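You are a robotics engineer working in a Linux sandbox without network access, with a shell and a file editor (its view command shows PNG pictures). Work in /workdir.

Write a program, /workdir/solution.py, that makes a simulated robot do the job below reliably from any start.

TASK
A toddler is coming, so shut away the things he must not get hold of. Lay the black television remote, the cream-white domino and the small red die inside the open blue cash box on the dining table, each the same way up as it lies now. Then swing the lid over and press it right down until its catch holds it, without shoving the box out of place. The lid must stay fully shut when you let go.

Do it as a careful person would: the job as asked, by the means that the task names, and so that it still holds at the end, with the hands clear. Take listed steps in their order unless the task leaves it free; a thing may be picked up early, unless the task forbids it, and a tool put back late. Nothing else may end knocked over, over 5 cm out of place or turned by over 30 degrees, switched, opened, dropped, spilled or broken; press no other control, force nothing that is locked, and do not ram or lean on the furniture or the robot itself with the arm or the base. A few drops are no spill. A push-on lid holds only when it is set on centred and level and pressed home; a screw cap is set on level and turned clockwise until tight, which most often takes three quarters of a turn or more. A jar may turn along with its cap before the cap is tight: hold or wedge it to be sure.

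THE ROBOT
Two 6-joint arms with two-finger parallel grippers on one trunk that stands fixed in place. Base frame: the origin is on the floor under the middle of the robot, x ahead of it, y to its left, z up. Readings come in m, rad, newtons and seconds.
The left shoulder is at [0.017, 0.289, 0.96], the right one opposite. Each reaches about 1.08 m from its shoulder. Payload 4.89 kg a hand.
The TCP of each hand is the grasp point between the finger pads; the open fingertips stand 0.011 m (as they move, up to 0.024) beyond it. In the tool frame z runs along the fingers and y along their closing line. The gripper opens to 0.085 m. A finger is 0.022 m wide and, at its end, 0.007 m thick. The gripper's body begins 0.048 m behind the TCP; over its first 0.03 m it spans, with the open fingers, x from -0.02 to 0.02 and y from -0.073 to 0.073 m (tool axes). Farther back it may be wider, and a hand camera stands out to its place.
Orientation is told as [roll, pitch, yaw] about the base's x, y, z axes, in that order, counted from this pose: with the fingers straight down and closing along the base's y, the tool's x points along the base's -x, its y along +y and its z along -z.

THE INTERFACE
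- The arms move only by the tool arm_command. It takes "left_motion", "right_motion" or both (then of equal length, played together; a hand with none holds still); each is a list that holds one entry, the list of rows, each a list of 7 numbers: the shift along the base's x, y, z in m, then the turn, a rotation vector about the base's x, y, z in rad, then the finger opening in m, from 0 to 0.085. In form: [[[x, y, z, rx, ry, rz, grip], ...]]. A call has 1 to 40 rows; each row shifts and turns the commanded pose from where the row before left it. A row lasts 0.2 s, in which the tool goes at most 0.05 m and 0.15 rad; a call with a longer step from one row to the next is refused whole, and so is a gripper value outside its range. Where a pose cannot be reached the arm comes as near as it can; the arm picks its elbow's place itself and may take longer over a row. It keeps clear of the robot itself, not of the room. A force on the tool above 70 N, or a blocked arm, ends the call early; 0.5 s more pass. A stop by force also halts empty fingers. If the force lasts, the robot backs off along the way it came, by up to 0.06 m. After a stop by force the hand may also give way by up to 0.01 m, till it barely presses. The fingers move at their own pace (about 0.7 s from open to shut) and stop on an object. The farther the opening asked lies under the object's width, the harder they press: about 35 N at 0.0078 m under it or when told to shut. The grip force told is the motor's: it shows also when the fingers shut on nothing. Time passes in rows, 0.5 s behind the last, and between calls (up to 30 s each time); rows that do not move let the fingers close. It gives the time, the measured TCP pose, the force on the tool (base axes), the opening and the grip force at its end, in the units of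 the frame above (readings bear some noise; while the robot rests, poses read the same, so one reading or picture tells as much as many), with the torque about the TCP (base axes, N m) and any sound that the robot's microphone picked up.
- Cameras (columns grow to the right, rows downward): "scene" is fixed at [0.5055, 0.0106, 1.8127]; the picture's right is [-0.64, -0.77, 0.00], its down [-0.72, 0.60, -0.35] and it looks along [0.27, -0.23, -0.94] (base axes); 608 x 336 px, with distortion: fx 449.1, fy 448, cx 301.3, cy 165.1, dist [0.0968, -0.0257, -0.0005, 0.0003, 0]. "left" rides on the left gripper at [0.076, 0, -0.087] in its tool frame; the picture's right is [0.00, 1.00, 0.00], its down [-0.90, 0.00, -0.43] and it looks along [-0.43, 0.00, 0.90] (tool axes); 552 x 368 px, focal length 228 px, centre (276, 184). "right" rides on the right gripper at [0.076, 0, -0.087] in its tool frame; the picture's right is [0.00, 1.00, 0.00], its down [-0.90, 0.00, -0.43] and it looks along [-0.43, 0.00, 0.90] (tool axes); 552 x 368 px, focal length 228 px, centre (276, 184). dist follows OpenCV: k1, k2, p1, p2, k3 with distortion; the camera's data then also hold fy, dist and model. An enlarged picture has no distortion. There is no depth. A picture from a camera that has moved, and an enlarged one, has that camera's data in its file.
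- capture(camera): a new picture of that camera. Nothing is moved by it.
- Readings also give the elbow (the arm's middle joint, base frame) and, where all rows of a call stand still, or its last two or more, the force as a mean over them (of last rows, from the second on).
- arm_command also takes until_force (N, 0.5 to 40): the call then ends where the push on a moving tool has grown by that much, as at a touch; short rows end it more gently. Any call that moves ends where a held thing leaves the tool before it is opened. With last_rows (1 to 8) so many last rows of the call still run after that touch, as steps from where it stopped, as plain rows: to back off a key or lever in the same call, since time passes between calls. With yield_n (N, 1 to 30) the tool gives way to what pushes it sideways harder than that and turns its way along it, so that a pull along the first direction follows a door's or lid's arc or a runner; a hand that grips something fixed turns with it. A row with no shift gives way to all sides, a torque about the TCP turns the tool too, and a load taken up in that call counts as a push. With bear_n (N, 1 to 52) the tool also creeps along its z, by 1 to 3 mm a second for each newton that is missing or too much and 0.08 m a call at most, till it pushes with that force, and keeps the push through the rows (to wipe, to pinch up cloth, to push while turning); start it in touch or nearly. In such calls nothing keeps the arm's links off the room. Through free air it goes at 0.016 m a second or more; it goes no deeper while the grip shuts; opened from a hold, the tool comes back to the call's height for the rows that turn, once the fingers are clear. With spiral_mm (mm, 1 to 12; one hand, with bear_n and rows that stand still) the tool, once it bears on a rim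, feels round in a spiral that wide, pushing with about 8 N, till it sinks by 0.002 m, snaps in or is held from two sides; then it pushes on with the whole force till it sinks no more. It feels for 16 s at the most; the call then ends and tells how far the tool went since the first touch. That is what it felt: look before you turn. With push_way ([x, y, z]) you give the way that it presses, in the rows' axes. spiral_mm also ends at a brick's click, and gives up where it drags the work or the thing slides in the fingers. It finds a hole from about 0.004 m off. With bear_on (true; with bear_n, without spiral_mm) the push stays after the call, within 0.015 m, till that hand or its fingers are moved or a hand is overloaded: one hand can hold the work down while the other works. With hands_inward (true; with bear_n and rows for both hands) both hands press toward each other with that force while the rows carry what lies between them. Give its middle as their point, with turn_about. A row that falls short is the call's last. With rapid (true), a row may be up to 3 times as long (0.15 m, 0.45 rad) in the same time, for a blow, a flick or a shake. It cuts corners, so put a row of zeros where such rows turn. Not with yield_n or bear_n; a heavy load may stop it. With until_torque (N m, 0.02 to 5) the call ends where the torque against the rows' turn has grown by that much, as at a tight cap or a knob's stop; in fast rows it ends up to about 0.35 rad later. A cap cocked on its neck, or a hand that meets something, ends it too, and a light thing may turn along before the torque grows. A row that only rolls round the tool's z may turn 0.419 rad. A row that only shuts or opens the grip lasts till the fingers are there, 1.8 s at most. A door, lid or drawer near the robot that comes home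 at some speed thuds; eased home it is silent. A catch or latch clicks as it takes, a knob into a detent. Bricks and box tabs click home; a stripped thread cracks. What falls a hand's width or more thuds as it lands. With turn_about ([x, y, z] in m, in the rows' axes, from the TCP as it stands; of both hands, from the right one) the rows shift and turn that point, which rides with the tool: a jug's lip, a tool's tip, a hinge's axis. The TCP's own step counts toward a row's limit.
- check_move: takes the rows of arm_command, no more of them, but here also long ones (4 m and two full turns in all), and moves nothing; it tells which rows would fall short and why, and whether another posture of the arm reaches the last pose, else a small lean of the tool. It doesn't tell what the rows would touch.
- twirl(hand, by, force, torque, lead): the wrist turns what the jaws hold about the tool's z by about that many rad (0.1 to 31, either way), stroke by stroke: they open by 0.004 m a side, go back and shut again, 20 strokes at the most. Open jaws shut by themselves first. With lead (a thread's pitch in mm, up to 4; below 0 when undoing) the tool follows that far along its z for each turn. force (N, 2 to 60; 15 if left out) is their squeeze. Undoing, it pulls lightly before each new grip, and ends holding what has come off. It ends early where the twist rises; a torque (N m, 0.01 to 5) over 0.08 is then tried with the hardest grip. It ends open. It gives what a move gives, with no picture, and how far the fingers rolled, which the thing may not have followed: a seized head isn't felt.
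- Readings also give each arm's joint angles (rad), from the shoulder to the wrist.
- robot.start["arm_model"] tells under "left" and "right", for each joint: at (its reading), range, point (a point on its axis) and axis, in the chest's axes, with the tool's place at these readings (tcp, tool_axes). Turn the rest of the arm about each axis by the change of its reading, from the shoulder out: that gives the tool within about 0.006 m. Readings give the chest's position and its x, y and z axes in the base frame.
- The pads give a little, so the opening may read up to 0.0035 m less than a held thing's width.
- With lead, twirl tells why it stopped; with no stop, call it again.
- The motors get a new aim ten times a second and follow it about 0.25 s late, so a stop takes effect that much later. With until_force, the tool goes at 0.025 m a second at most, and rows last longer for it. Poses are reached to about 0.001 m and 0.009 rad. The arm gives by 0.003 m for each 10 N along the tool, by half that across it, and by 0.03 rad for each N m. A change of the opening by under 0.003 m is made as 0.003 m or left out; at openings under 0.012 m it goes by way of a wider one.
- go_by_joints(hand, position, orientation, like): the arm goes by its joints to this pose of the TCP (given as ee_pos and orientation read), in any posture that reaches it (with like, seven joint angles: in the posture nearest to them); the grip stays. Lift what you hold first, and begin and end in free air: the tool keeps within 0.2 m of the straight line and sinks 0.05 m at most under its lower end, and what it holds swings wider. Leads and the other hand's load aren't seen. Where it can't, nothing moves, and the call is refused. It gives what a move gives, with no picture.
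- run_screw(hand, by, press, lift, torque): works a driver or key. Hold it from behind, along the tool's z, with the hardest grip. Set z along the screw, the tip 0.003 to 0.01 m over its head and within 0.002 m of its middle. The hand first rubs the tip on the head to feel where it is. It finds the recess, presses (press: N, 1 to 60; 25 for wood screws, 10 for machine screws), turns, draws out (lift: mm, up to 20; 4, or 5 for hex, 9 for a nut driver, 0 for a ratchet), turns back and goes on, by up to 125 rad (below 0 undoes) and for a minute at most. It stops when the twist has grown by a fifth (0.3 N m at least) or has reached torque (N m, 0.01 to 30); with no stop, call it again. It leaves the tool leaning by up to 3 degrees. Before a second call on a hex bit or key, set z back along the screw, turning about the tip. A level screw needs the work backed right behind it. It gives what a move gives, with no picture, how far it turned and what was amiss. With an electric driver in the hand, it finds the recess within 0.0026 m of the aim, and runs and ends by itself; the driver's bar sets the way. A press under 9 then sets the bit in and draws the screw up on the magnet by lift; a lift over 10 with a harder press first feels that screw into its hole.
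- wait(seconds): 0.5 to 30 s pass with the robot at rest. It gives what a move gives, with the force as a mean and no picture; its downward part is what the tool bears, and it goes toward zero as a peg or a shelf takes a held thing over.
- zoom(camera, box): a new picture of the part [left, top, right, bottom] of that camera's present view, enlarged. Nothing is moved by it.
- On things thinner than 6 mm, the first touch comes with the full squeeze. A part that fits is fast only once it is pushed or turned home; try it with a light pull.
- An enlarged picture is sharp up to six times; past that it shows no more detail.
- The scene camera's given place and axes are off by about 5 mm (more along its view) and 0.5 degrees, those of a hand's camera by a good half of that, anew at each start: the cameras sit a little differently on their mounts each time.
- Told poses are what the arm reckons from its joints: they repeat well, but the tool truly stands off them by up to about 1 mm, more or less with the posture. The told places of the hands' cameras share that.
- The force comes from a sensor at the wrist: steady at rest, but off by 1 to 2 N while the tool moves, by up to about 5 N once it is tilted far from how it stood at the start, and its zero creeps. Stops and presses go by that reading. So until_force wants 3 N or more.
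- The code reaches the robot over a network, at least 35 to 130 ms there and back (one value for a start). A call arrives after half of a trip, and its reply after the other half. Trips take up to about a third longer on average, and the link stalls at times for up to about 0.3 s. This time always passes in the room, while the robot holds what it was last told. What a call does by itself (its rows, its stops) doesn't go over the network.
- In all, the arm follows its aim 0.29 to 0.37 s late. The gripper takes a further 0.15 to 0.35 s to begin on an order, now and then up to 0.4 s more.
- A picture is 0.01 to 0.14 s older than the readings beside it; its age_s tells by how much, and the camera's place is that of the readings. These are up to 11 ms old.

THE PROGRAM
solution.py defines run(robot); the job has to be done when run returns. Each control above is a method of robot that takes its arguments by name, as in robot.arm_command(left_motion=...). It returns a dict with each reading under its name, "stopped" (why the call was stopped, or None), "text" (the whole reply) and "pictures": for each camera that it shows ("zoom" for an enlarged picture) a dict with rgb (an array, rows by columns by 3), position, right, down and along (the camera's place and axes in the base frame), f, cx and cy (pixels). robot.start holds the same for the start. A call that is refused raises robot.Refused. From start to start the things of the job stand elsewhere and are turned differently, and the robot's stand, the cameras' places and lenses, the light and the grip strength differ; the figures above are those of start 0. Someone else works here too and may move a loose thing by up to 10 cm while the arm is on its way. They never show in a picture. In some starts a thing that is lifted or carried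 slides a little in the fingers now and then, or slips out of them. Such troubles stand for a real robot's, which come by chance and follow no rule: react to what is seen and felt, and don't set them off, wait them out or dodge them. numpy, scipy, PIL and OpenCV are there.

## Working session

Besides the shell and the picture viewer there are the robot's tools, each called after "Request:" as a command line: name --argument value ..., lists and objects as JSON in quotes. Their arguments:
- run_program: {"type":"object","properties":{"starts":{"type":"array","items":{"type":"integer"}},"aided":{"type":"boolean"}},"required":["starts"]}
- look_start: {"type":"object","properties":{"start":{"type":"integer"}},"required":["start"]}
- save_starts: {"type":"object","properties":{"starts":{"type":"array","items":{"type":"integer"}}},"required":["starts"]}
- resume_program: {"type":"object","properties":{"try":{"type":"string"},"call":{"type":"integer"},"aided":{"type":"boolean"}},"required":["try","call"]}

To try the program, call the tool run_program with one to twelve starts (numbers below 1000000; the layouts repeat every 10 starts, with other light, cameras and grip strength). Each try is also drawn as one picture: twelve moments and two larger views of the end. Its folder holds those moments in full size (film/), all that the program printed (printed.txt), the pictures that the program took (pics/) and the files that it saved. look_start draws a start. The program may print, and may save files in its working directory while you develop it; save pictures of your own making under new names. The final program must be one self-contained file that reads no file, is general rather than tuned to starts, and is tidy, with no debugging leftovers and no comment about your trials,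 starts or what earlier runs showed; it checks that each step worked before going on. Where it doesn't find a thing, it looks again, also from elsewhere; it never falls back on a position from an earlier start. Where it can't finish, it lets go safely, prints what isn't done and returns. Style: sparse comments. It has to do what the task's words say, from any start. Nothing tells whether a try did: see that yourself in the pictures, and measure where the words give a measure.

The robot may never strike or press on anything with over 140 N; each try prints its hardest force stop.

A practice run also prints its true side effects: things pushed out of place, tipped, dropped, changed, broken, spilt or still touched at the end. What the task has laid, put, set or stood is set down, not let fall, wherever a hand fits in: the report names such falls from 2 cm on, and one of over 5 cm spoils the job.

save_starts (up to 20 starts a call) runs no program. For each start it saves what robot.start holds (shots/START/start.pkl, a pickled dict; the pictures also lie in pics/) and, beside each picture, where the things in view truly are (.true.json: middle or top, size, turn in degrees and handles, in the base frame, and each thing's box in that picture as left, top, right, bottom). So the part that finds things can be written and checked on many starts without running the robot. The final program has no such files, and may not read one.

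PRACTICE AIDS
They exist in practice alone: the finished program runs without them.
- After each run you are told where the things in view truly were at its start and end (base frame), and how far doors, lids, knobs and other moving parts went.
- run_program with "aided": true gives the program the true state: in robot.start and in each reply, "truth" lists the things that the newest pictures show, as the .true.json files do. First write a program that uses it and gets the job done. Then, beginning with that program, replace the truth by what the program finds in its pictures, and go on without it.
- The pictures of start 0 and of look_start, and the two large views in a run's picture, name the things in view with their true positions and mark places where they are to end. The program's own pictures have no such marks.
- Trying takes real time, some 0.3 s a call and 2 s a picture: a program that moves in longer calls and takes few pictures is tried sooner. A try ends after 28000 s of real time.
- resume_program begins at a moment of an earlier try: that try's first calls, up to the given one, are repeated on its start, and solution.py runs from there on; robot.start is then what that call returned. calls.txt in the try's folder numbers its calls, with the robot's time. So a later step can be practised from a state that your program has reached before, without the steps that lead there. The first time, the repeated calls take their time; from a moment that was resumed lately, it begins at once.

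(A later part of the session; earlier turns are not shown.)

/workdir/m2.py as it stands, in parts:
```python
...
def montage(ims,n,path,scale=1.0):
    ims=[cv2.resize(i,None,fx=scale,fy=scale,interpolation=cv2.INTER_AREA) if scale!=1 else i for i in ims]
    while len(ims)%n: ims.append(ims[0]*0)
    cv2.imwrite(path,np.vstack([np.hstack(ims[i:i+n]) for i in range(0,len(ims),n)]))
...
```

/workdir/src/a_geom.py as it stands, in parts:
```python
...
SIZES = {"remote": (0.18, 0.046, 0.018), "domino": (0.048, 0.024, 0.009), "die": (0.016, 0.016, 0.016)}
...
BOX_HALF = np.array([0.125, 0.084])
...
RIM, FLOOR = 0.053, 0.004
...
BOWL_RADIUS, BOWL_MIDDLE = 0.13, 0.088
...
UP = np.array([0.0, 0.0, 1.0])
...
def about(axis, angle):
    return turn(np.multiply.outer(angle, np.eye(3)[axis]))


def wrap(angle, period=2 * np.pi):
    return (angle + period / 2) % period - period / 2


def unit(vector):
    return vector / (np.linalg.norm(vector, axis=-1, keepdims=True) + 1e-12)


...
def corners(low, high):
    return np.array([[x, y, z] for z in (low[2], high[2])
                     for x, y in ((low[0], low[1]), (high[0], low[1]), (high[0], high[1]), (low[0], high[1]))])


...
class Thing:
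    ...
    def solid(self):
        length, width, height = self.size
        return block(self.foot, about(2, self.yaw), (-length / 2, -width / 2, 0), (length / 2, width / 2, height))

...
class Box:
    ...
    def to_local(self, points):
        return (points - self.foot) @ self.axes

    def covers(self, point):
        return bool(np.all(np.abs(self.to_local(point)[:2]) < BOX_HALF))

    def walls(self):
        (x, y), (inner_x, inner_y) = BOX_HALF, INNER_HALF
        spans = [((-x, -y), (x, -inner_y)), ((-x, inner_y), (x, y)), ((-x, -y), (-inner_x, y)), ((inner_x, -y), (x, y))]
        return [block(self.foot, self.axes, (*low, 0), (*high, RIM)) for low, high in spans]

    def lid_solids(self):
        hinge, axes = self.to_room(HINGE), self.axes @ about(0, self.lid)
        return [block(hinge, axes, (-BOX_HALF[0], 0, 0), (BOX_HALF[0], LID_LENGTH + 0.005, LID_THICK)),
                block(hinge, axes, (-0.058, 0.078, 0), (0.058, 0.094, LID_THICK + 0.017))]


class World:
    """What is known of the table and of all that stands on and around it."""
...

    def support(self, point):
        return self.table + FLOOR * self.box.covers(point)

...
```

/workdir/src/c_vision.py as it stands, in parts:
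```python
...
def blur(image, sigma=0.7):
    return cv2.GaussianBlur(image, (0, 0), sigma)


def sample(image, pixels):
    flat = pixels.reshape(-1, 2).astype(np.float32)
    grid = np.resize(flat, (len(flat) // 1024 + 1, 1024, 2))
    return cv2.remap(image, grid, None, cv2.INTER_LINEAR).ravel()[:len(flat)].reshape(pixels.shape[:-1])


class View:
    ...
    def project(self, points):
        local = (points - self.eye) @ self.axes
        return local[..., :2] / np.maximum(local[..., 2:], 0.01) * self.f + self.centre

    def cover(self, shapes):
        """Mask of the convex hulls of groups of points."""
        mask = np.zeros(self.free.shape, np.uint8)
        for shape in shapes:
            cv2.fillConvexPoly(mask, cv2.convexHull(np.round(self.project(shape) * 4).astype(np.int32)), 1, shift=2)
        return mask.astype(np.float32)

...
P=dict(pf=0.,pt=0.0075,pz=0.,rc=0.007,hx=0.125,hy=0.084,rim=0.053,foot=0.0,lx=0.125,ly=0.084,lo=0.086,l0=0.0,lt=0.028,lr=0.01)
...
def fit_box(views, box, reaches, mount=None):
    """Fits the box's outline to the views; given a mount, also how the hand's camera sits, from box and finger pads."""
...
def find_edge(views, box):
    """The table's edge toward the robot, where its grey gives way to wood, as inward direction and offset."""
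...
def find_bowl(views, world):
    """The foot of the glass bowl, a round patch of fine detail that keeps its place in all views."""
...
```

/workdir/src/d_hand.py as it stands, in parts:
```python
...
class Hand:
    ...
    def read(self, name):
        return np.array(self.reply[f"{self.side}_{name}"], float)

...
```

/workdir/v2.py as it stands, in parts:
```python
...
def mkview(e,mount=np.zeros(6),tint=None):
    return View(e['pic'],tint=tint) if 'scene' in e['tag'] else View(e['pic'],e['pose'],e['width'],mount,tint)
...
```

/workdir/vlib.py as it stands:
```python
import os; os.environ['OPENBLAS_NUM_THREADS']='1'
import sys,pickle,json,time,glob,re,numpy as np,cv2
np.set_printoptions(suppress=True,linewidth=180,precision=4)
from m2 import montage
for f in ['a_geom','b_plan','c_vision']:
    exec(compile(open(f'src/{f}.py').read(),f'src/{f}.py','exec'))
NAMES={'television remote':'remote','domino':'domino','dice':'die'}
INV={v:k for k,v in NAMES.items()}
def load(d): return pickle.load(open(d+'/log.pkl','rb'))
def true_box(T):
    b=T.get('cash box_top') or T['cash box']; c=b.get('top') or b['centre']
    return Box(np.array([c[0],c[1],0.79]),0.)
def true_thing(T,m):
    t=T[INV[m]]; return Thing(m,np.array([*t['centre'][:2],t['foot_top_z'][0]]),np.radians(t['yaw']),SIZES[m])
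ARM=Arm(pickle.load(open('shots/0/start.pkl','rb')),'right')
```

View /workdir/v/a.png

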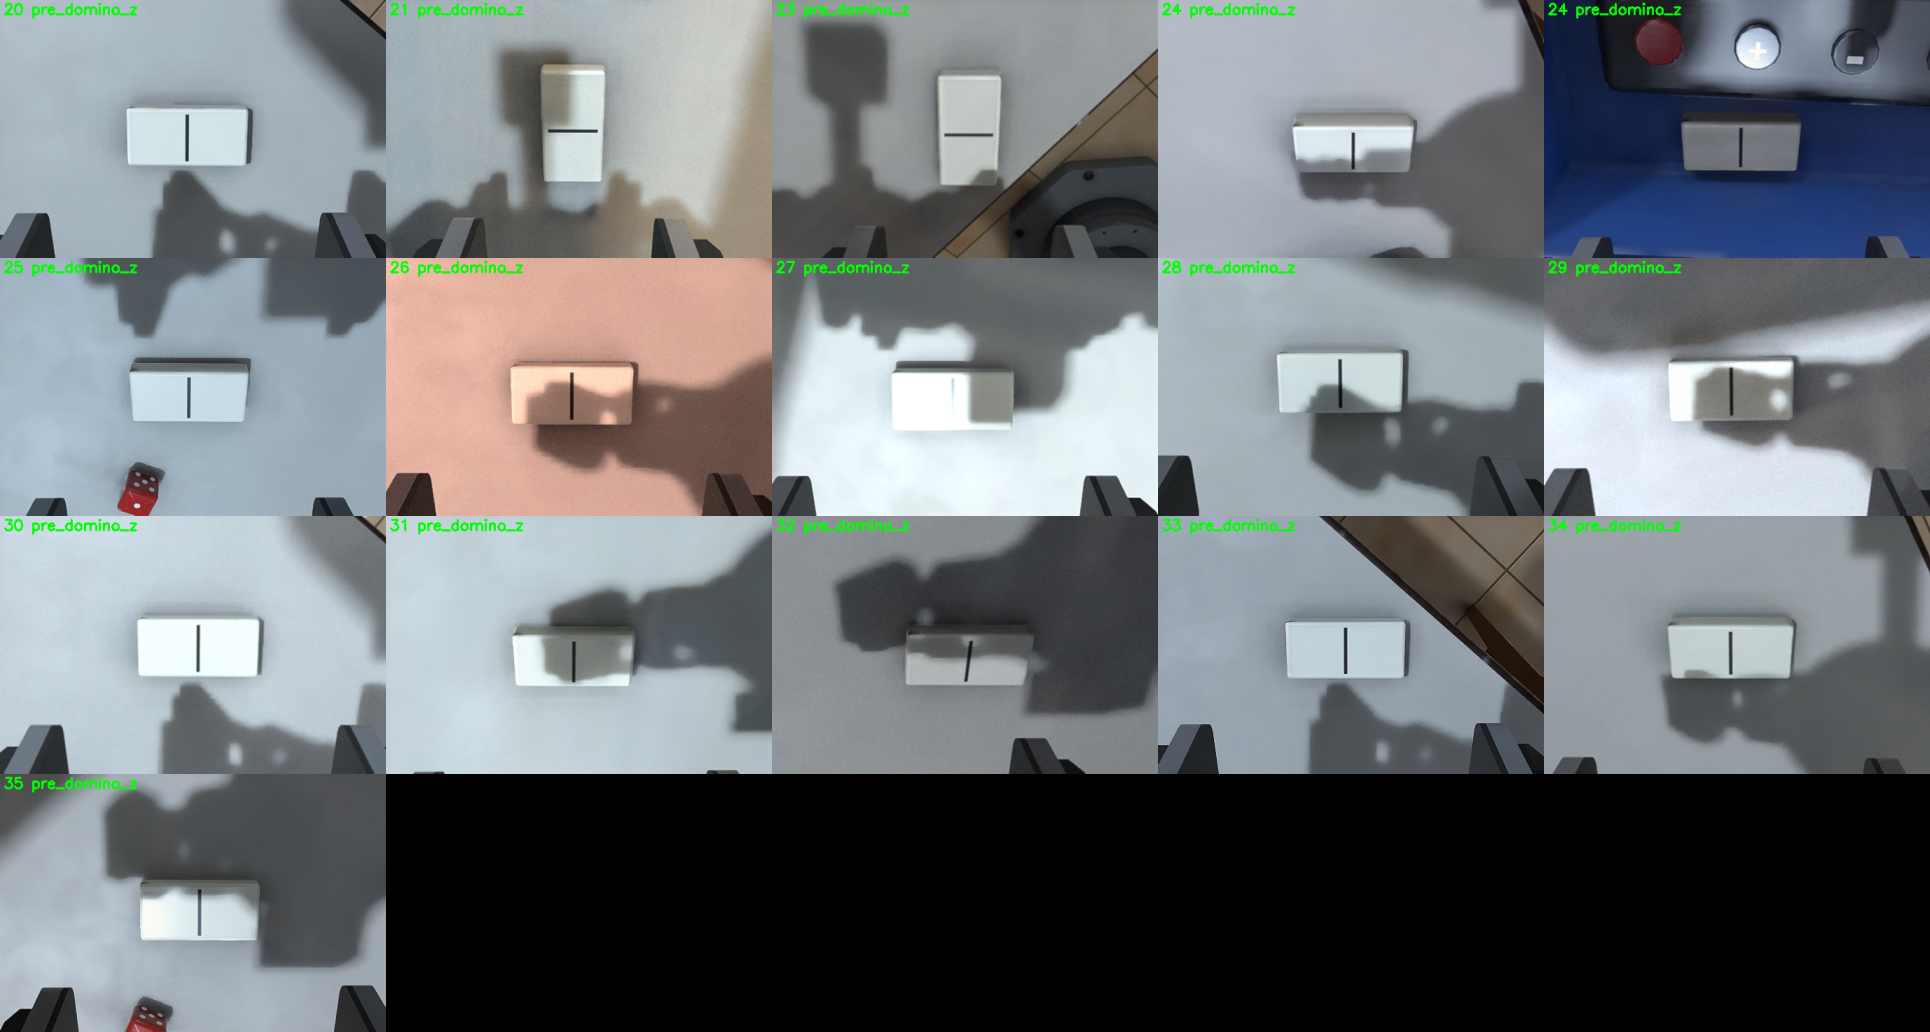

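```bash
cd /workdir && cat >> src/c_vision.py <<'E'


def look_of(view, name):
    """A picture in which the thing is lighter than the table and the box's floor, by 1 or more."""
    warm = view.red - view.blue
    return {"remote": (warm - view.green) / P.get('sr', 0.6), "domino": (view.green + warm) / P.get('sd', 0.12), "die": (view.red - view.green) / P.get('sx', 0.25)}[name]


def clear_of(view, world, name):
    """Where in the view nothing but the named thing and the table or the box's floor can be."""
    direction, offset = world.edge
    sideways = np.cross(UP, direction)
    rows, columns = np.indices(view.free.shape, dtype=np.float32)
    rays = np.stack([columns - view.centre[0], rows - view.centre[1], np.full_like(rows, view.f)], axis=-1) @ view.axes.T
    inland = world.inland(view.eye + rays * (world.table - view.eye[2]) / np.minimum(rays[..., 2:], -1)) > 0.002
    solids = world.box.walls() + world.box.lid_solids() + [thing.solid() for thing in world.things.values() if thing.name != name]
    shapes = [solid.middle + corners(-solid.half - 0.001, solid.half + 0.001) @ solid.axes.T for solid in solids]
    return (view.free * inland * (1 - view.cover(shapes))).astype(np.float32)


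def outline_scores(layers, thing, spots, step):
    """How well the thing's four sides show, up to 1, if it lies at each of the spots (x, y, z, yaw)."""
    length, width, height = thing.size
    normals = about(2, np.arange(4) * np.pi / 2)[:, None, :, 0]
    along = np.linspace(-0.75, 0.75, 8)[:, None] * np.cross(UP, normals)
    axes = about(2, spots[:, 3]).transpose(0, 2, 1)[:, None]
    points = spots[:, None, None, :3] + ((normals + along) * [length / 2, width / 2, 0]) @ axes
    normals = normals @ axes
    total = weight = 0
    for view, look, clear in layers:
        facing = ((view.eye - points) * normals).sum(-1, keepdims=True) > 0
        rim = points + UP * height * (~facing | (thing.name == "domino"))
        reach = max(step, 1.2 * np.linalg.norm(view.eye - spots[0, :3]) / view.f)
        inner, outer = view.project(rim - reach * normals), view.project(rim + reach * normals)
        seen = sample(clear, inner) * sample(clear, outer)
        contrast = sample(look, inner) - sample(look, outer)
        total, weight = total + (seen * contrast / (1 + np.abs(contrast))).mean(-1), weight + seen.mean(-1)
    return (total / (weight + 0.15)).mean(-1)


def find_thing(views, world, thing, radius):
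    """The best match for the thing within the radius of its foot, and its score."""
    layers = [(view, look_of(view, thing.name), clear_of(view, world, thing.name)) for view in views]
    length, width, height = thing.size
    cell = width / 6
    span = np.arange(-radius - 2 * width, radius + 2 * width, cell)
    feet = thing.foot + np.stack(np.meshgrid(span, span, [0]), axis=-1)[:, :, 0]
    feet[..., 2] = world.support(feet)
    total = weight = 1e-6
    for view, look, clear in layers:
        pixels = view.project(feet + UP * height / 2)
        seen = sample(clear, pixels)
        image = sample(look, pixels) * seen
        middle, around = (blur(image, sigma) / (blur(seen, sigma) + 1e-3) for sigma in (1.5, 4.5))
        total, weight = total + seen * np.clip(middle - around, -2, 2), weight + seen
    blobs = (total / (weight + 0.3) * (np.linalg.norm(feet - thing.foot, axis=-1) < radius + cell)).astype(np.float32)
    if world.bowl is not None:
        blobs *= np.linalg.norm(feet - world.bowl, axis=-1) > 0.1
    peaks = (blobs == cv2.dilate(blobs, np.ones((7, 7)))) & (blobs > 0.03)
    random, found = np.random.default_rng(0), [(0.0, [*thing.foot, thing.yaw])]
    for foot in feet[peaks][np.argsort(-blobs[peaks])[:P.get('k', 12)]]:
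        yaws, shifts = np.meshgrid(np.arange(0, np.pi, np.pi / 24), np.arange(-length / 2, length / 2, cell) * (length > width))
        spots = np.c_[foot + about(2, yaws.ravel())[:, :, 0] * shifts.reshape(-1, 1), yaws.ravel()]
        scores = outline_scores(layers, thing, spots, cell)
        for scale in cell * np.array([1, 0.6, 0.35, 0.2, 0.1]):
            spots = np.repeat(spots[np.argsort(-scores)[:4]], 30, axis=0)
            spots[1:] += scale * random.normal(size=spots[1:].shape) * [0.7, 0.7, 0, 2 / length]
            scores = outline_scores(layers, thing, spots, max(scale, width / 24))
        found.append((scores.max(), spots[scores.argmax()]))
    global DEBUG; DEBUG = found
    score, spot = max(found, key=lambda entry: entry[0])
    return score, replace(thing, foot=np.array(spot[:3]), yaw=wrap(spot[3], np.pi))
E
python - <<'E'
s=open('/workdir/src/a_geom.py').read()
s=s.replace('''    def covers(self, point):
        return bool(np.all(np.abs(self.to_local(point)[:2]) < BOX_HALF))''','''    def covers(self, points):
        return np.all(np.abs(self.to_local(points)[..., :2]) < BOX_HALF, axis=-1)''').replace('''    def support(self, point):
        return self.table + FLOOR * self.box.covers(point)''','''    def support(self, points):
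        return self.table + FLOOR * self.box.covers(points)''')
open('/workdir/src/a_geom.py','w').write(s)
E
cat > v7.py <<'E'
from v2 import *
def err(th,tt):
    per=np.pi/2 if th.name=='die' else np.pi
    return ((th.foot-tt.foot)[:2]*1000).round(1), round(float(np.degrees(wrap(th.yaw-tt.yaw,per))),1)
def rival(tt): 
    return max([s for s,p in vlib.DEBUG if np.linalg.norm(np.array(p[:2])-tt.foot[:2])>0.01+tt.size[0]/2]+[0])
if __name__=='__main__':
  tags=sys.argv[1]
  for d in sorted(glob.glob('runs/010_*')):
    L={e['tag']:e for e in load(d)}; T=L['F']['truth']; tb=true_box(T); views=[mkview(L[t]) for t in tags]
    box,mount=fit_box(views,tb,(14,7,4,4),np.zeros(6)); w=World(box)
    w.edge=find_edge(views,box); w.bowl=find_bowl(views,w); print(d[-2:],end=' ')
    for n in SIZES:
        t=time.time(); s,th=find_thing(views,w,Thing(n,box.foot,0,SIZES[n]),0.6); tt=true_thing(T,n); w.things[n]=th
        print('|',n,'%.2f/%.2f'%(s,rival(tt)),*err(th,tt),'%.1fs'%(time.time()-t),end=' ')
    print()
E
python v7.py ABCD
```

```text
36 | remote 0.36/0.25 [0.1 0.3] -0.1 0.2s | domino 0.40/0.40 [596.5 310.4] -18.5 0.2s | die 0.45/0.13 [ 0.4 -0.4] 13.0 0.2s 
37 | remote 0.35/0.30 [-1.8  1.3] 0.5 0.2s | domino 0.48/0.48 [586.4 101.2] 76.3 0.2s | die 0.42/0.12 [-1.2 -0.6] 2.0 0.2s 
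38 | remote 0.33/0.25 [-0.6 -1.3] 1.3 0.2s | domino 0.52/0.52 [609.9 394.4] -65.1 0.2s | die 0.55/0.12 [-0.1 -2.2] 3.1 0.2s 
39 | remote 0.33/0.25 [-0.6 -1.8] 0.5 0.2s | domino 0.37/0.37 [440.9 122.1] -57.8 0.2s | die 0.45/0.12 [ 0.9 -1.5] -0.2 0.2s 
40 | remote 0.32/0.15 [-0.7 -1.3] 0.1 0.2s | domino 0.35/0.35 [735.7 171.8] -8.4 0.2s | die 0.49/0.12 [ 0.8 -0.5] -2.2 0.2s 
41 | remote 0.34/0.25 [-1.4 -1.8] -0.2 0.2s | domino 0.43/0.43 [528.4 145.7] -21.8 0.2s | die 0.50/0.12 [-0.  -0.5] -6.6 0.2s 
42 | remote 0.41/0.27 [ 0.4 -0.3] -0.5 0.2s | domino 0.39/0.39 [379.2 161.3] 59.1 0.2s | die 0.49/0.14 [ 1.9 -0.7] 4.4 0.2s 
43 | remote 0.35/0.24 [-0.2  0. ] 0.7 0.2s | domino 0.42/0.42 [666.8 196.3] -46.0 0.2s | die 0.42/0.13 [ 0.4 -0. ] -12.5 0.2s 
44 | remote 0.37/0.26 [-1.3  0.8] -0.1 0.2s | domino 0.35/0.35 [652.  122.1] 40.1 0.2s | die 0.51/0.12 [0.1 0.1] -3.0 0.2s 
45 | remote 0.28/0.23 [-3.4  0.2] -0.4 0.2s | domino 0.36/0.36 [604.5 306.7] -43.1 0.2s | die 0.55/0.14 [ 0.4 -1. ] -1.1 0.2s 
46 | remote 0.38/0.26 [-0.1 -2.5] -0.0 0.2s | domino 0.40/0.40 [649.7 314.6] -21.8 0.2s | die 0.50/0.13 [-0.5 -2.8] 12.5 0.2s 
47 | remote 0.41/0.14 [-2.   0.5] 0.7 0.2s | domino 0.68/0.39 [-2.3 -1.1] 0.2 0.2s | die 0.50/0.13 [-0.9 -1.4] 0.1 0.2s 
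```

```bash
cd /workdir && cat > v8.py <<'E'
from v2 import *
ims=[]
for d in ['runs/010_start45','runs/010_start36']:
    L={e['tag']:e for e in load(d)}; T=L['F']['truth']; tb=true_box(T); views=[mkview(L[t]) for t in 'ABCD']
    box,mount=fit_box(views,tb,(14,7,4,4),np.zeros(6)); w=World(box)
    w.edge=find_edge(views,box); w.bowl=find_bowl(views,w)
    for n in SIZES:
        tt=true_thing(T,n); 
        for v in views:
            look=look_of(v,n); cl=clear_of(v,w,n)
            print(n,[round(float(outline_scores([(v,look,cl)],tt,np.array([[*tt.foot,tt.yaw]]),s)[0]),2) for s in (.001,.002,.004,.008)],end=' ')
            c=v.project(tt.foot).round().astype(int); h=50 if n=='remote' else 20
            crop=cv2.getRectSubPix(look,(2*h,2*h),tuple(map(float,c))); im=np.clip((crop-np.median(crop))*35+128,0,255).astype(np.uint8)
            im=cv2.cvtColor(cv2.resize(im,(240,240),interpolation=cv2.INTER_NEAREST),cv2.COLOR_GRAY2BGR); 
            so=tt.solid(); q=(v.project(so.middle+corners(-so.half,so.half)@so.axes.T)-c+h)*120/h
            for p in q: cv2.circle(im,tuple(p.astype(int)),2,(0,0,255),-1)
            ims.append(im)
        print()
montage(ims,8,'v/a.png')
E
python v8.py
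```

```text
remote [0.25, 0.25, 0.3, 0.3] remote [0.08, 0.08, 0.17, 0.23] remote [0.21, 0.21, 0.3, 0.34] remote [0.17, 0.17, 0.26, 0.35] 
domino [0.63, 0.63, 0.64, 0.62] domino [0.64, 0.64, 0.63, 0.47] domino [0.63, 0.63, 0.65, 0.61] domino [0.51, 0.54, 0.62, 0.48] 
die [0.45, 0.45, 0.49, 0.57] die [0.0, 0.0, 0.0, 0.0] die [0.43, 0.43, 0.53, 0.54] die [0.57, 0.59, 0.68, 0.64] 
remote [0.31, 0.31, 0.35, 0.47] remote [0.06, 0.06, 0.06, 0.0] remote [0.27, 0.27, 0.38, 0.41] remote [0.28, 0.31, 0.45, 0.44] 
domino [0.58, 0.58, 0.6, 0.61] domino [0.6, 0.6, 0.62, 0.59] domino [0.59, 0.59, 0.63, 0.6] domino [0.56, 0.57, 0.63, 0.61] 
die [0.05, 0.05, 0.02, 0.0] die [0.0, 0.0, 0.0, 0.0] die [0.42, 0.42, 0.53, 0.58] die [0.38, 0.38, 0.49, 0.56] 
```

View /workdir/v/a.png

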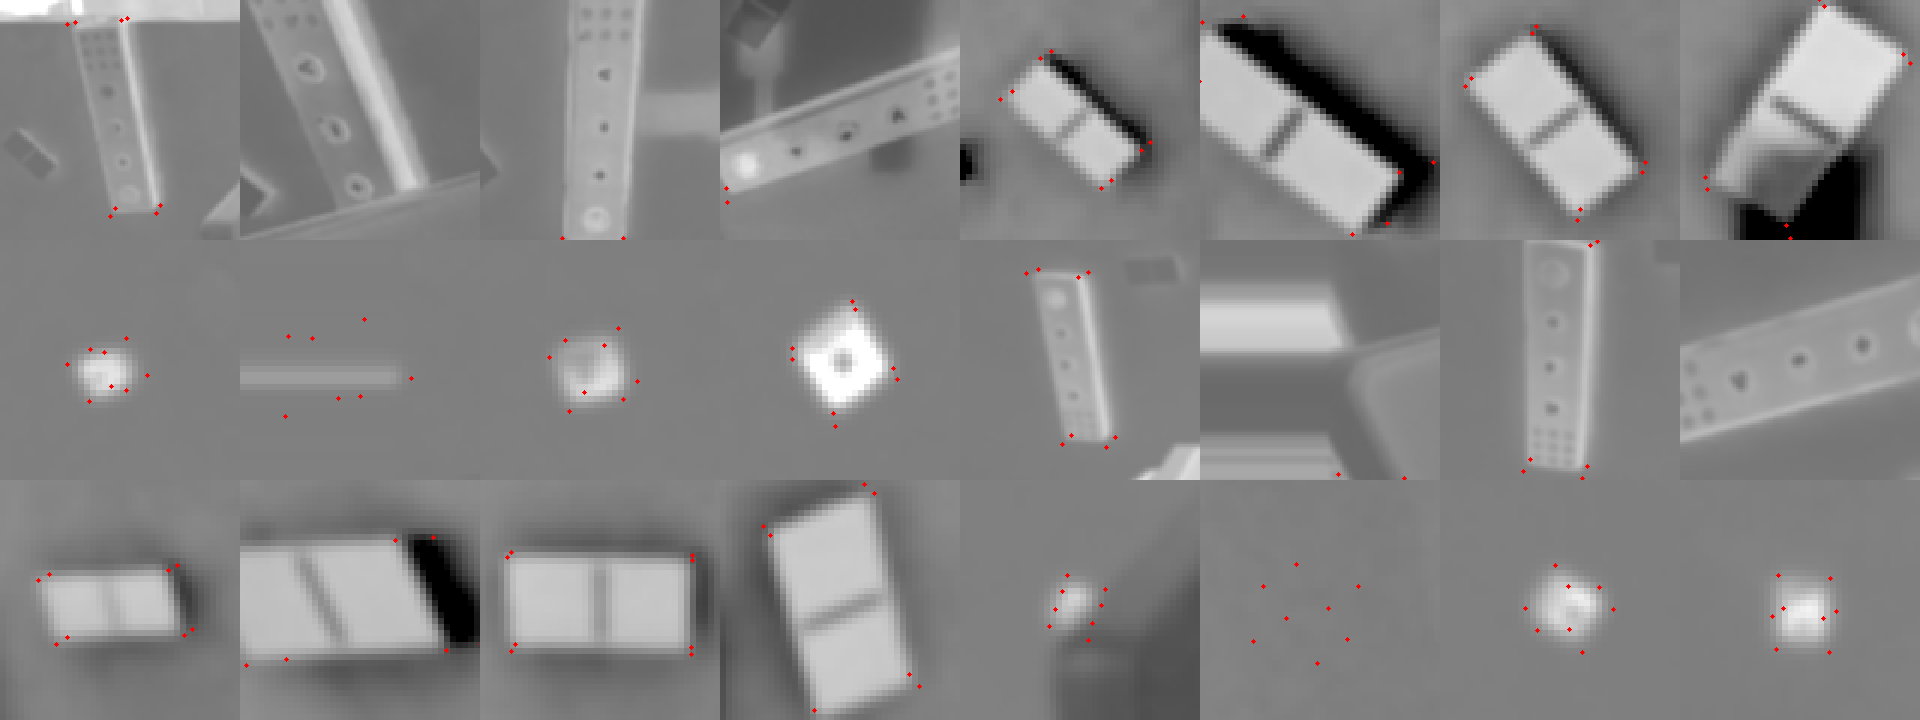

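```bash
cd /workdir && python - <<'E'
s=open('src/c_vision.py').read()
a=s.index("def look_of")
s=s[:a]+'''def soft(values):
    return values / (1 + np.abs(values))


def look_of(view, name):
    """A picture in which the thing is lighter than the table and the box's floor, by 1 or more."""
    warm = view.red - view.blue
    if name == "die":
        return (view.red - view.green) / P.get('sx', 0.15)
    return (warm - view.green) / P.get('sr', 0.2) if name == "remote" else (warm + view.green) / P.get('sd', 0.12)


def clear_of(view, world, name):
    """Where in the view nothing but the named thing and the table or the box's floor can be."""
    rows, columns = np.indices(view.free.shape)
    rays = unit(np.stack([columns - view.centre[0], rows - view.centre[1], 0 * rows + view.f], axis=-1) @ view.axes.T)
    clear = world.inland(view.eye + rays * (world.table - view.eye[2]) / np.minimum(rays[..., 2:], -0.01)) > 0.002
    if world.bowl is not None:
        clear &= np.linalg.norm(np.cross(world.bowl + UP * BOWL_MIDDLE - view.eye, rays), axis=-1) > BOWL_RADIUS
    others = [thing.solid() for thing in world.things.values() if thing.name != name]
    shapes = [solid.middle + corners(-solid.half - 0.001, solid.half + 0.001) @ solid.axes.T
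              for solid in world.box.walls() + world.box.lid_solids() + others]
    return (view.free * clear * (1 - view.cover(shapes))).astype(np.float32)


def outline_scores(layers, thing, spots, step):
    """How well the thing's four sides show, up to 1, if it lies at each of the spots (x, y, z, yaw)."""
    length, width, height = thing.size
    normals = about(2, np.arange(4) * np.pi / 2)[:, None, :, 0]
    along = np.linspace(-0.75, 0.75, 8)[:, None] * np.cross(UP, normals)
    axes = about(2, spots[:, 3]).transpose(0, 2, 1)[:, None]
    points = spots[:, None, None, :3] + ((normals + along) * [length / 2, width / 2, 0]) @ axes
    normals = normals @ axes
    total = weight = 0
    for view, look, clear in layers:
        facing = ((view.eye - points) * normals).sum(-1, keepdims=True) > 0
        rim = points + UP * height * (~facing | (thing.name == "domino"))
        reach = max(step, 1.2 * np.linalg.norm(view.eye - spots[0, :3]) / view.f)
        inner, outer = view.project(rim - reach * normals), view.project(rim + reach * normals)
        seen = sample(clear, inner) * sample(clear, outer)
        total = total + (seen * soft(sample(look, inner) - sample(look, outer))).mean(-1)
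        weight = weight + seen.mean(-1)
    sides = (total + 0.03) / (weight + 0.15)
    return 0.6 * sides.mean(-1) + 0.4 * sides.min(-1)


def find_thing(views, world, thing, radius):
    """The best match for the thing within the radius of its foot, and its score."""
    layers = [(view, look_of(view, thing.name), clear_of(view, world, thing.name)) for view in views]
    length, width, height = thing.size
    cell = width / 6
    span = np.arange(-radius - 2 * width, radius + 2 * width, cell)
    feet = thing.foot + np.stack(np.meshgrid(span, span, [0]), axis=-1)[:, :, 0]
    feet[..., 2] = world.support(feet)
    total = weight = 1e-6
    for view, look, clear in layers:
        pixels = view.project(feet + UP * height / 2)
        seen = sample(clear, pixels)
        image = sample(look, pixels) * seen
        middle, around = (blur(image, sigma) / (blur(seen, sigma) + 1e-3) for sigma in (1.5, 4.5))
        total, weight = total + seen * soft(middle - around), weight + seen
    blobs = (total / (weight + 0.3)).astype(np.float32)
    blobs *= (np.linalg.norm(feet - thing.foot, axis=-1) < radius + cell) & (world.inland(feet) < 0.5)
    peaks = (blobs == cv2.dilate(blobs, np.ones((7, 7)))) & (blobs > 0.03)
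    random, found = np.random.default_rng(0), [(0.0, [*thing.foot, thing.yaw])]
    for foot in feet[peaks][np.argsort(-blobs[peaks])[:P.get('k', 20)]]:
        yaws, shifts = np.meshgrid(np.arange(0, np.pi, np.pi / 24), np.arange(-length / 2, length / 2, cell) * (length > width))
        spots = np.c_[foot + about(2, yaws.ravel())[:, :, 0] * shifts.reshape(-1, 1), yaws.ravel()]
        scores = outline_scores(layers, thing, spots, cell)
        for scale in cell * np.array([1, 0.6, 0.35, 0.2, 0.1]):
            spots = np.repeat(spots[np.argsort(-scores)[:4]], 30, axis=0)
            spots[1:] += scale * random.normal(size=spots[1:].shape) * [0.7, 0.7, 0, 2 / length]
            scores = outline_scores(layers, thing, spots, max(scale, width / P.get('fine',16)))
        found.append((scores.max(), spots[scores.argmax()]))
    global DEBUG; DEBUG = found
    score, spot = max(found, key=lambda entry: entry[0])
    return score, replace(thing, foot=np.array(spot[:3]), yaw=wrap(spot[3], np.pi))
'''
open('src/c_vision.py','w').write(s)
E
python v7.py ABCD;  python v7.py AEBCDF
```

```text
36 | remote 0.65/0.27 [-1.   0.9] -0.4 0.4s | domino 0.65/0.32 [ 0.1 -0.8] -0.4 0.3s | die 0.56/0.24 [1.  0.7] 12.7 0.3s 
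37 | remote 0.63/0.25 [-1.9  1.7] 0.5 0.4s | domino 0.64/0.32 [-2.6 -1. ] -0.8 0.3s | die 0.53/0.22 [-1.4 -0.2] -1.2 0.3s 
38 | remote 0.62/0.24 [-0.2 -1.3] 0.3 0.4s | domino 0.70/0.32 [ 0. -2.] 0.1 0.3s | die 0.66/0.22 [-0.1 -2.1] 2.7 0.3s 
39 | remote 0.60/0.27 [-1.  -0.3] 0.2 0.4s | domino 0.61/0.33 [-1.3 -2. ] 1.2 0.3s | die 0.57/0.25 [ 0.9 -1.5] 7.9 0.3s 
40 | remote 0.62/0.27 [-0.6 -1. ] -0.2 0.4s | domino 0.66/0.33 [-0.6 -0.5] -0.7 0.3s | die 0.61/0.18 [ 0.9 -0.4] -3.4 0.3s 
41 | remote 0.65/0.26 [ 0.1 -1. ] 0.3 0.4s | domino 0.67/0.32 [ 0.7 -1.5] -1.0 0.3s | die 0.62/0.22 [ 0.2 -0.4] -6.5 0.3s 
42 | remote 0.65/0.29 [ 1.2 -0.7] -0.2 0.4s | domino 0.66/0.31 [ 0.2 -1.6] 0.7 0.3s | die 0.60/0.25 [ 2.8 -1.3] 2.6 0.3s 
43 | remote 0.64/0.28 [-0.4 -0. ] 0.4 0.4s | domino 0.70/0.34 [ 0.2 -0.7] -0.5 0.3s | die 0.52/0.21 [2.  0.3] -11.9 0.3s 
44 | remote 0.67/0.29 [-1.5  0.3] 0.4 0.4s | domino 0.69/0.32 [-1.2 -0. ] -0.8 0.3s | die 0.61/0.25 [0.6 0. ] -6.3 0.3s 
45 | remote 0.42/0.30 [-0.4 -0.7] 0.5 0.4s | domino 0.70/0.34 [-0.2 -1.1] -0.1 0.3s | die 0.65/0.27 [ 0.4 -1.2] -3.2 0.3s 
46 | remote 0.65/0.27 [-0.4 -0.9] 0.4 0.4s | domino 0.69/0.30 [ 0.4 -2.9] 0.5 0.3s | die 0.60/0.20 [-0.3 -1.6] -1.2 0.3s 
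47 | remote 0.70/0.29 [-2.   0.5] 0.6 0.4s | domino 0.67/0.31 [-2.3 -1.2] 0.2 0.3s | die 0.62/0.25 [-1.  -1.4] 0.1 0.3s 
36 | remote 0.65/0.28 [-1.8  0.7] 0.1 0.6s | domino 0.66/0.31 [-0.5 -0.9] -0.5 0.5s | die 0.59/0.22 [0.1 0.4] 3.0 0.5s 
37 | remote 0.65/0.26 [-1.2  1.2] 0.6 0.6s | domino 0.67/0.32 [-1.1 -0.5] -0.9 0.5s | die 0.54/0.21 [-0.9 -0.2] -0.7 0.4s 
38 | remote 0.65/0.23 [-0.4 -1.2] 0.2 0.6s | domino 0.71/0.29 [-0.2 -2.2] -0.3 0.5s | die 0.65/0.20 [-0.7 -2. ] 3.2 0.4s 
39 | remote 0.64/0.27 [-0.7 -0.3] 0.0 0.5s | domino 0.63/0.34 [ 0.1 -1.9] 0.3 0.4s | die 0.58/0.24 [ 1.5 -2.3] 1.6 0.5s 
40 | remote 0.66/0.25 [-0.6 -0.4] -0.3 0.5s | domino 0.68/0.30 [-0.7 -0.3] -0.0 0.4s | die 0.54/0.18 [ 0.7 -0.8] -0.8 0.4s 
41 | remote 0.66/0.26 [-0.4 -1. ] 0.3 0.6s | domino 0.68/0.31 [ 0.4 -1.6] 0.0 0.5s | die 0.64/0.19 [-0.2 -0.5] -3.3 0.4s 
42 | remote 0.69/0.24 [ 1.2 -0.8] 0.2 0.6s | domino 0.69/0.31 [ 1.1 -1.4] 0.3 0.5s | die 0.62/0.20 [ 3.  -1.7] -1.1 0.4s 
43 | remote 0.65/0.25 [-0.4  0.5] -0.0 0.5s | domino 0.70/0.33 [ 0.3 -0.3] -0.3 0.4s | die 0.55/0.21 [1.7 0. ] -14.1 0.4s 
44 | remote 0.68/0.29 [-1.7  0.8] 0.2 0.6s | domino 0.68/0.32 [-1.   0.3] -1.6 0.4s | die 0.63/0.25 [ 0.5 -0.3] -5.8 0.4s 
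45 | remote 0.41/0.29 [-2.4 -0.6] -0.1 0.6s | domino 0.72/0.32 [-0.7 -1.2] 0.4 0.4s | die 0.64/0.26 [ 0.  -1.5] -4.6 0.4s 
46 | remote 0.67/0.27 [-1.5 -1.1] -0.1 0.6s | domino 0.70/0.30 [-0.1 -2.6] -0.2 0.4s | die 0.65/0.21 [ 0.1 -1.6] 1.5 0.4s 
47 | remote 0.71/0.28 [-1.5  0.4] 0.4 0.5s | domino 0.71/0.31 [-1.3 -0.6] -0.3 0.5s | die 0.62/0.23 [-0.9 -0.9] -1.2 0.4s 
```

```bash
cd /workdir && cat > v9.py <<'E'
from v2 import *
from v7 import err,rival
import collections
def setup(d):
    L=load(d); F={}
    for e in L: F.setdefault(e['tag'],e)
    tb=true_box(F['box']['truth']); views=[mkview(F[t]) for t in ('start_right','box','back','full') if t in F]
    box,mount=fit_box(views,tb,(14,7,4,4),np.zeros(6)); w=World(box); w.edge=(np.array([1.,0,0]),tb.foot[0]-.22); w.bowl=tb.foot+[.23,-.23,0]
    return L,w,mount,views[2].tint
if __name__=='__main__':
  for kv in sys.argv[2:]: k,v=kv.split('='); P[k]=float(v)
  R=collections.defaultdict(list); bad=[]
  for d in sorted(glob.glob('runs/00[89]_*')):
    L,w,mount,tint=setup(d)
    for e in L:
        if not re.fullmatch(sys.argv[1],e['tag']): continue
        T=e['truth']; v=mkview(e,mount,tint)
        for n in SIZES:
            if not (n in e['tag'] or 'full' in e['tag']) or INV[n] not in e['seen']: continue
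            w.things={m:true_thing(T,m) for m in SIZES}; tt=w.things[n]
            s,th=find_thing([v],w,replace(tt,foot=tt.foot+[.01,-.008,0]),0.12); a,b=err(th,tt); r=rival(tt)
            R[(e['tag'],n)].append([s,r,*a,b])
            if s<0.4 or np.linalg.norm(a)>4 or r>s-0.12:
                print(d[-2:],e['tag'],n,'%.2f/%.2f'%(s,r),a,b); im=(v.rgb*(0.6+0.4*clear_of(v,w,n)[...,None]))[...,::-1].clip(0,255).astype(np.uint8).copy(); so=th.solid()
                for p in v.project(so.middle+corners(-so.half,so.half)@so.axes.T): cv2.circle(im,tuple(p.round().astype(int)),2,(0,255,0),-1)
                cv2.putText(im,f"{d[-2:]} {e['tag']} {n}",(5,20),0,0.7,(0,255,0),2); bad.append(im)
  for k,r in R.items(): r=np.array(r); print(k,len(r),'score min %.2f med %.2f rival max %.2f'%(r[:,0].min(),np.median(r[:,0]),r[:,1].max()),'rms',np.sqrt((r[:,2:]**2).mean(0)).round(1),'max',abs(r[:,2:]).max(0))
  if bad: montage(bad[:20],5,'v/a.png',0.7)
E
python v9.py '(pre|hover|laid)_.*|full.*'
```

```text
20 laid_die die 0.00/0.00 [10. -8.] 0.0
20 full die 0.00/0.00 [10. -8.] 0.0
20 full_z die 0.00/0.00 [10. -8.] 0.0
21 pre_remote_z remote 0.73/0.37 [-3.4  3.5] -0.5
23 pre_remote remote 0.61/0.00 [-0.9 -4.6] -0.5
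23 pre_remote_z remote 0.62/0.00 [-0.9 -4.5] -0.1
23 laid_remote remote 0.40/0.00 [-8.3 -0.1] 0.3
23 laid_domino domino 0.38/0.32 [-11.9  -7.3] -88.7
23 pre_die die 0.37/0.07 [-0.8 -0.6] 5.1
24 pre_domino domino 0.63/0.56 [0.5 1.9] 0.3
24 laid_die die 0.00/0.00 [10. -8.] 0.0
24 full die 0.00/0.00 [10. -8.] 0.0
24 full_z die 0.00/0.00 [10. -8.] 0.0
25 pre_remote remote 0.41/0.00 [-6.  -0.6] 0.1
25 pre_remote_z remote 0.41/0.00 [-6.2 -0.1] -0.2
25 laid_remote remote 0.33/0.33 [100.4 -31.8] -47.9
26 laid_remote remote 0.41/0.00 [-4.1  0.8] -0.3
26 hover_domino domino 0.29/0.29 [127.7  75.1] -37.0
27 pre_domino domino 0.49/0.29 [-0.7 -4. ] 0.3
27 full die 0.71/0.28 [ 4.1 -1.7] -0.5
27 full_z die 0.68/0.23 [ 4.  -1.7] 1.9
28 pre_remote remote 0.52/0.29 [  3.4 -12.6] -0.4
28 pre_remote_z remote 0.42/0.00 [  4.1 -16. ] -0.2
28 hover_remote remote 0.39/0.00 [  5.7 -21.7] 0.8
28 laid_remote remote 0.41/0.33 [-14.4  -0.8] 0.4
28 pre_domino domino 0.71/0.32 [-3.7 -3.1] -0.3
28 pre_domino_z domino 0.72/0.31 [-4.  -3.7] -0.8
28 hover_domino domino 0.71/0.33 [-3.6 -2.1] 0.5
28 laid_domino domino 0.83/0.32 [ 1.4 -4.8] -0.4
28 full remote 0.59/0.29 [-4.7 -2.7] 0.4
28 full domino 0.82/0.32 [-4.2 -2.6] -0.7
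28 full die 0.72/0.28 [-3.7 -2. ] -2.1
28 full_z remote 0.59/0.28 [-6. -2.] -0.5
28 full_z domino 0.84/0.40 [-4.5 -2.9] -0.1
28 full_z die 0.70/0.24 [-3.5 -2. ] -2.5
29 laid_remote remote 0.39/0.31 [24.6  0.2] 0.0
29 hover_domino domino 0.35/0.35 [-15.7  50.6] 33.4
29 full die 0.17/0.17 [-21.2  93.3] 16.7
29 full_z die 0.15/0.15 [72.9 93.1] 15.8
30 hover_remote remote 0.45/0.00 [-5.1 -5.7] -5.1
30 laid_remote remote 0.40/0.00 [ 0.3 -0.4] 0.7
31 pre_remote remote 0.42/0.27 [ 6.  -7.3] -0.4
31 pre_remote_z remote 0.42/0.18 [ 5.  -6.1] -0.4
31 hover_remote remote 0.46/0.27 [ 2.2 -4.3] -1.0
31 laid_remote remote 0.41/0.00 [-4.2 -1.7] 0.3
31 hover_domino domino 0.35/0.35 [-97.2  75.5] 74.0
31 full remote 0.39/0.00 [-25.1  -0.2] 0.8
31 full die 0.71/0.28 [ 1.4 -3.8] -2.3
32 pre_remote remote 0.41/0.30 [ 23.  -19.2] 6.5
32 pre_remote_z remote 0.41/0.31 [-1.6  0.5] 0.3
32 hover_remote remote 0.41/0.29 [ 1.9 -2.3] 0.4
32 laid_remote remote 0.41/0.33 [-4.9  0.6] 0.2
32 hover_domino domino 0.35/0.35 [-96.2  73.2] 18.8
32 pre_die die 0.39/0.06 [ 0.1 -1.6] -12.6
32 pre_die_z die 0.38/0.06 [4.7 4.3] 16.3
32 hover_die die 0.32/0.14 [-1.2 -1.7] 11.5
33 hover_remote remote 0.70/0.00 [2.  4.3] 0.0
33 full die 0.73/0.28 [ 3.4 -3.4] 4.4
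34 hover_remote remote 0.53/0.31 [-3.8  2.2] 0.5
35 pre_remote remote 0.41/0.00 [38.9  0.9] -3.3
35 hover_remote remote 0.41/0.00 [-6.1  0. ] 0.1
35 laid_remote remote 0.45/0.34 [1.  9.7] -4.7
35 full remote 0.41/0.30 [-37.3  -2. ] 1.7
('pre_remote', 'remote') 17 score min 0.41 med 0.64 rival max 0.36 rms [11.3  6.1  1.8] max [38.9 19.2  6.5]
('pre_remote_z', 'remote') 17 score min 0.40 med 0.66 rival max 0.37 rms [2.6 4.6 0.4] max [ 6.2 16.   1.3]
('laid_remote', 'remote') 15 score min 0.33 med 0.41 rival max 0.34 rms [27.1  8.6 12.4] max [100.4  31.8  47.9]
('pre_domino', 'domino') 16 score min 0.47 med 0.67 rival max 0.56 rms [1.2 1.8 1.8] max [3.7 4.  4.5]
('pre_domino_z', 'domino') 16 score min 0.53 med 0.68 rival max 0.41 rms [1.4 1.9 1.7] max [4.  3.8 3.5]
('laid_domino', 'domino') 15 score min 0.38 med 0.82 rival max 0.37 rms [ 3.1  2.4 22.9] max [11.9  7.3 88.7]
('pre_die', 'die') 17 score min 0.37 med 0.56 rival max 0.28 rms [1.4 1.  4. ] max [ 3.6  1.7 12.6]
('pre_die_z', 'die') 17 score min 0.38 med 0.56 rival max 0.23 rms [1.7 1.4 6. ] max [ 4.7  4.3 16.3]
('laid_die', 'die') 14 score min 0.00 med 0.69 rival max 0.31 rms [3.9 3.3 3. ] max [10.   8.   7.8]
('full', 'remote') 15 score min 0.39 med 0.58 rival max 0.37 rms [11.7  1.9  0.9] max [37.3  3.8  1.8]
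('full', 'domino') 15 score min 0.80 med 0.82 rival max 0.41 rms [1.5 1.5 0.6] max [4.2 3.  1.2]
('full', 'die') 15 score min 0.00 med 0.71 rival max 0.28 rms [ 6.9 24.3  5.5] max [21.2 93.3 16.7]
('full_z', 'remote') 15 score min 0.44 med 0.62 rival max 0.30 rms [2.2 1.3 1. ] max [6.  2.9 3.2]
('full_z', 'domino') 15 score min 0.82 med 0.84 rival max 0.43 rms [1.6 1.5 0.7] max [4.5 3.1 1.7]
('full_z', 'die') 15 score min 0.00 med 0.66 rival max 0.28 rms [19.3 24.3  4.8] max [72.9 93.1 15.8]
('hover_remote', 'remote') 11 score min 0.39 med 0.53 rival max 0.31 rms [3.5 7.2 1.6] max [ 6.1 21.7  5.1]
('hover_domino', 'domino') 10 score min 0.29 med 0.63 rival max 0.51 rms [59.4 43.9 28.9] max [127.7  75.5  74. ]
('hover_die', 'die') 12 score min 0.32 med 0.50 rival max 0.24 rms [1.5 1.  5.5] max [ 3.2  1.8 14. ]
```

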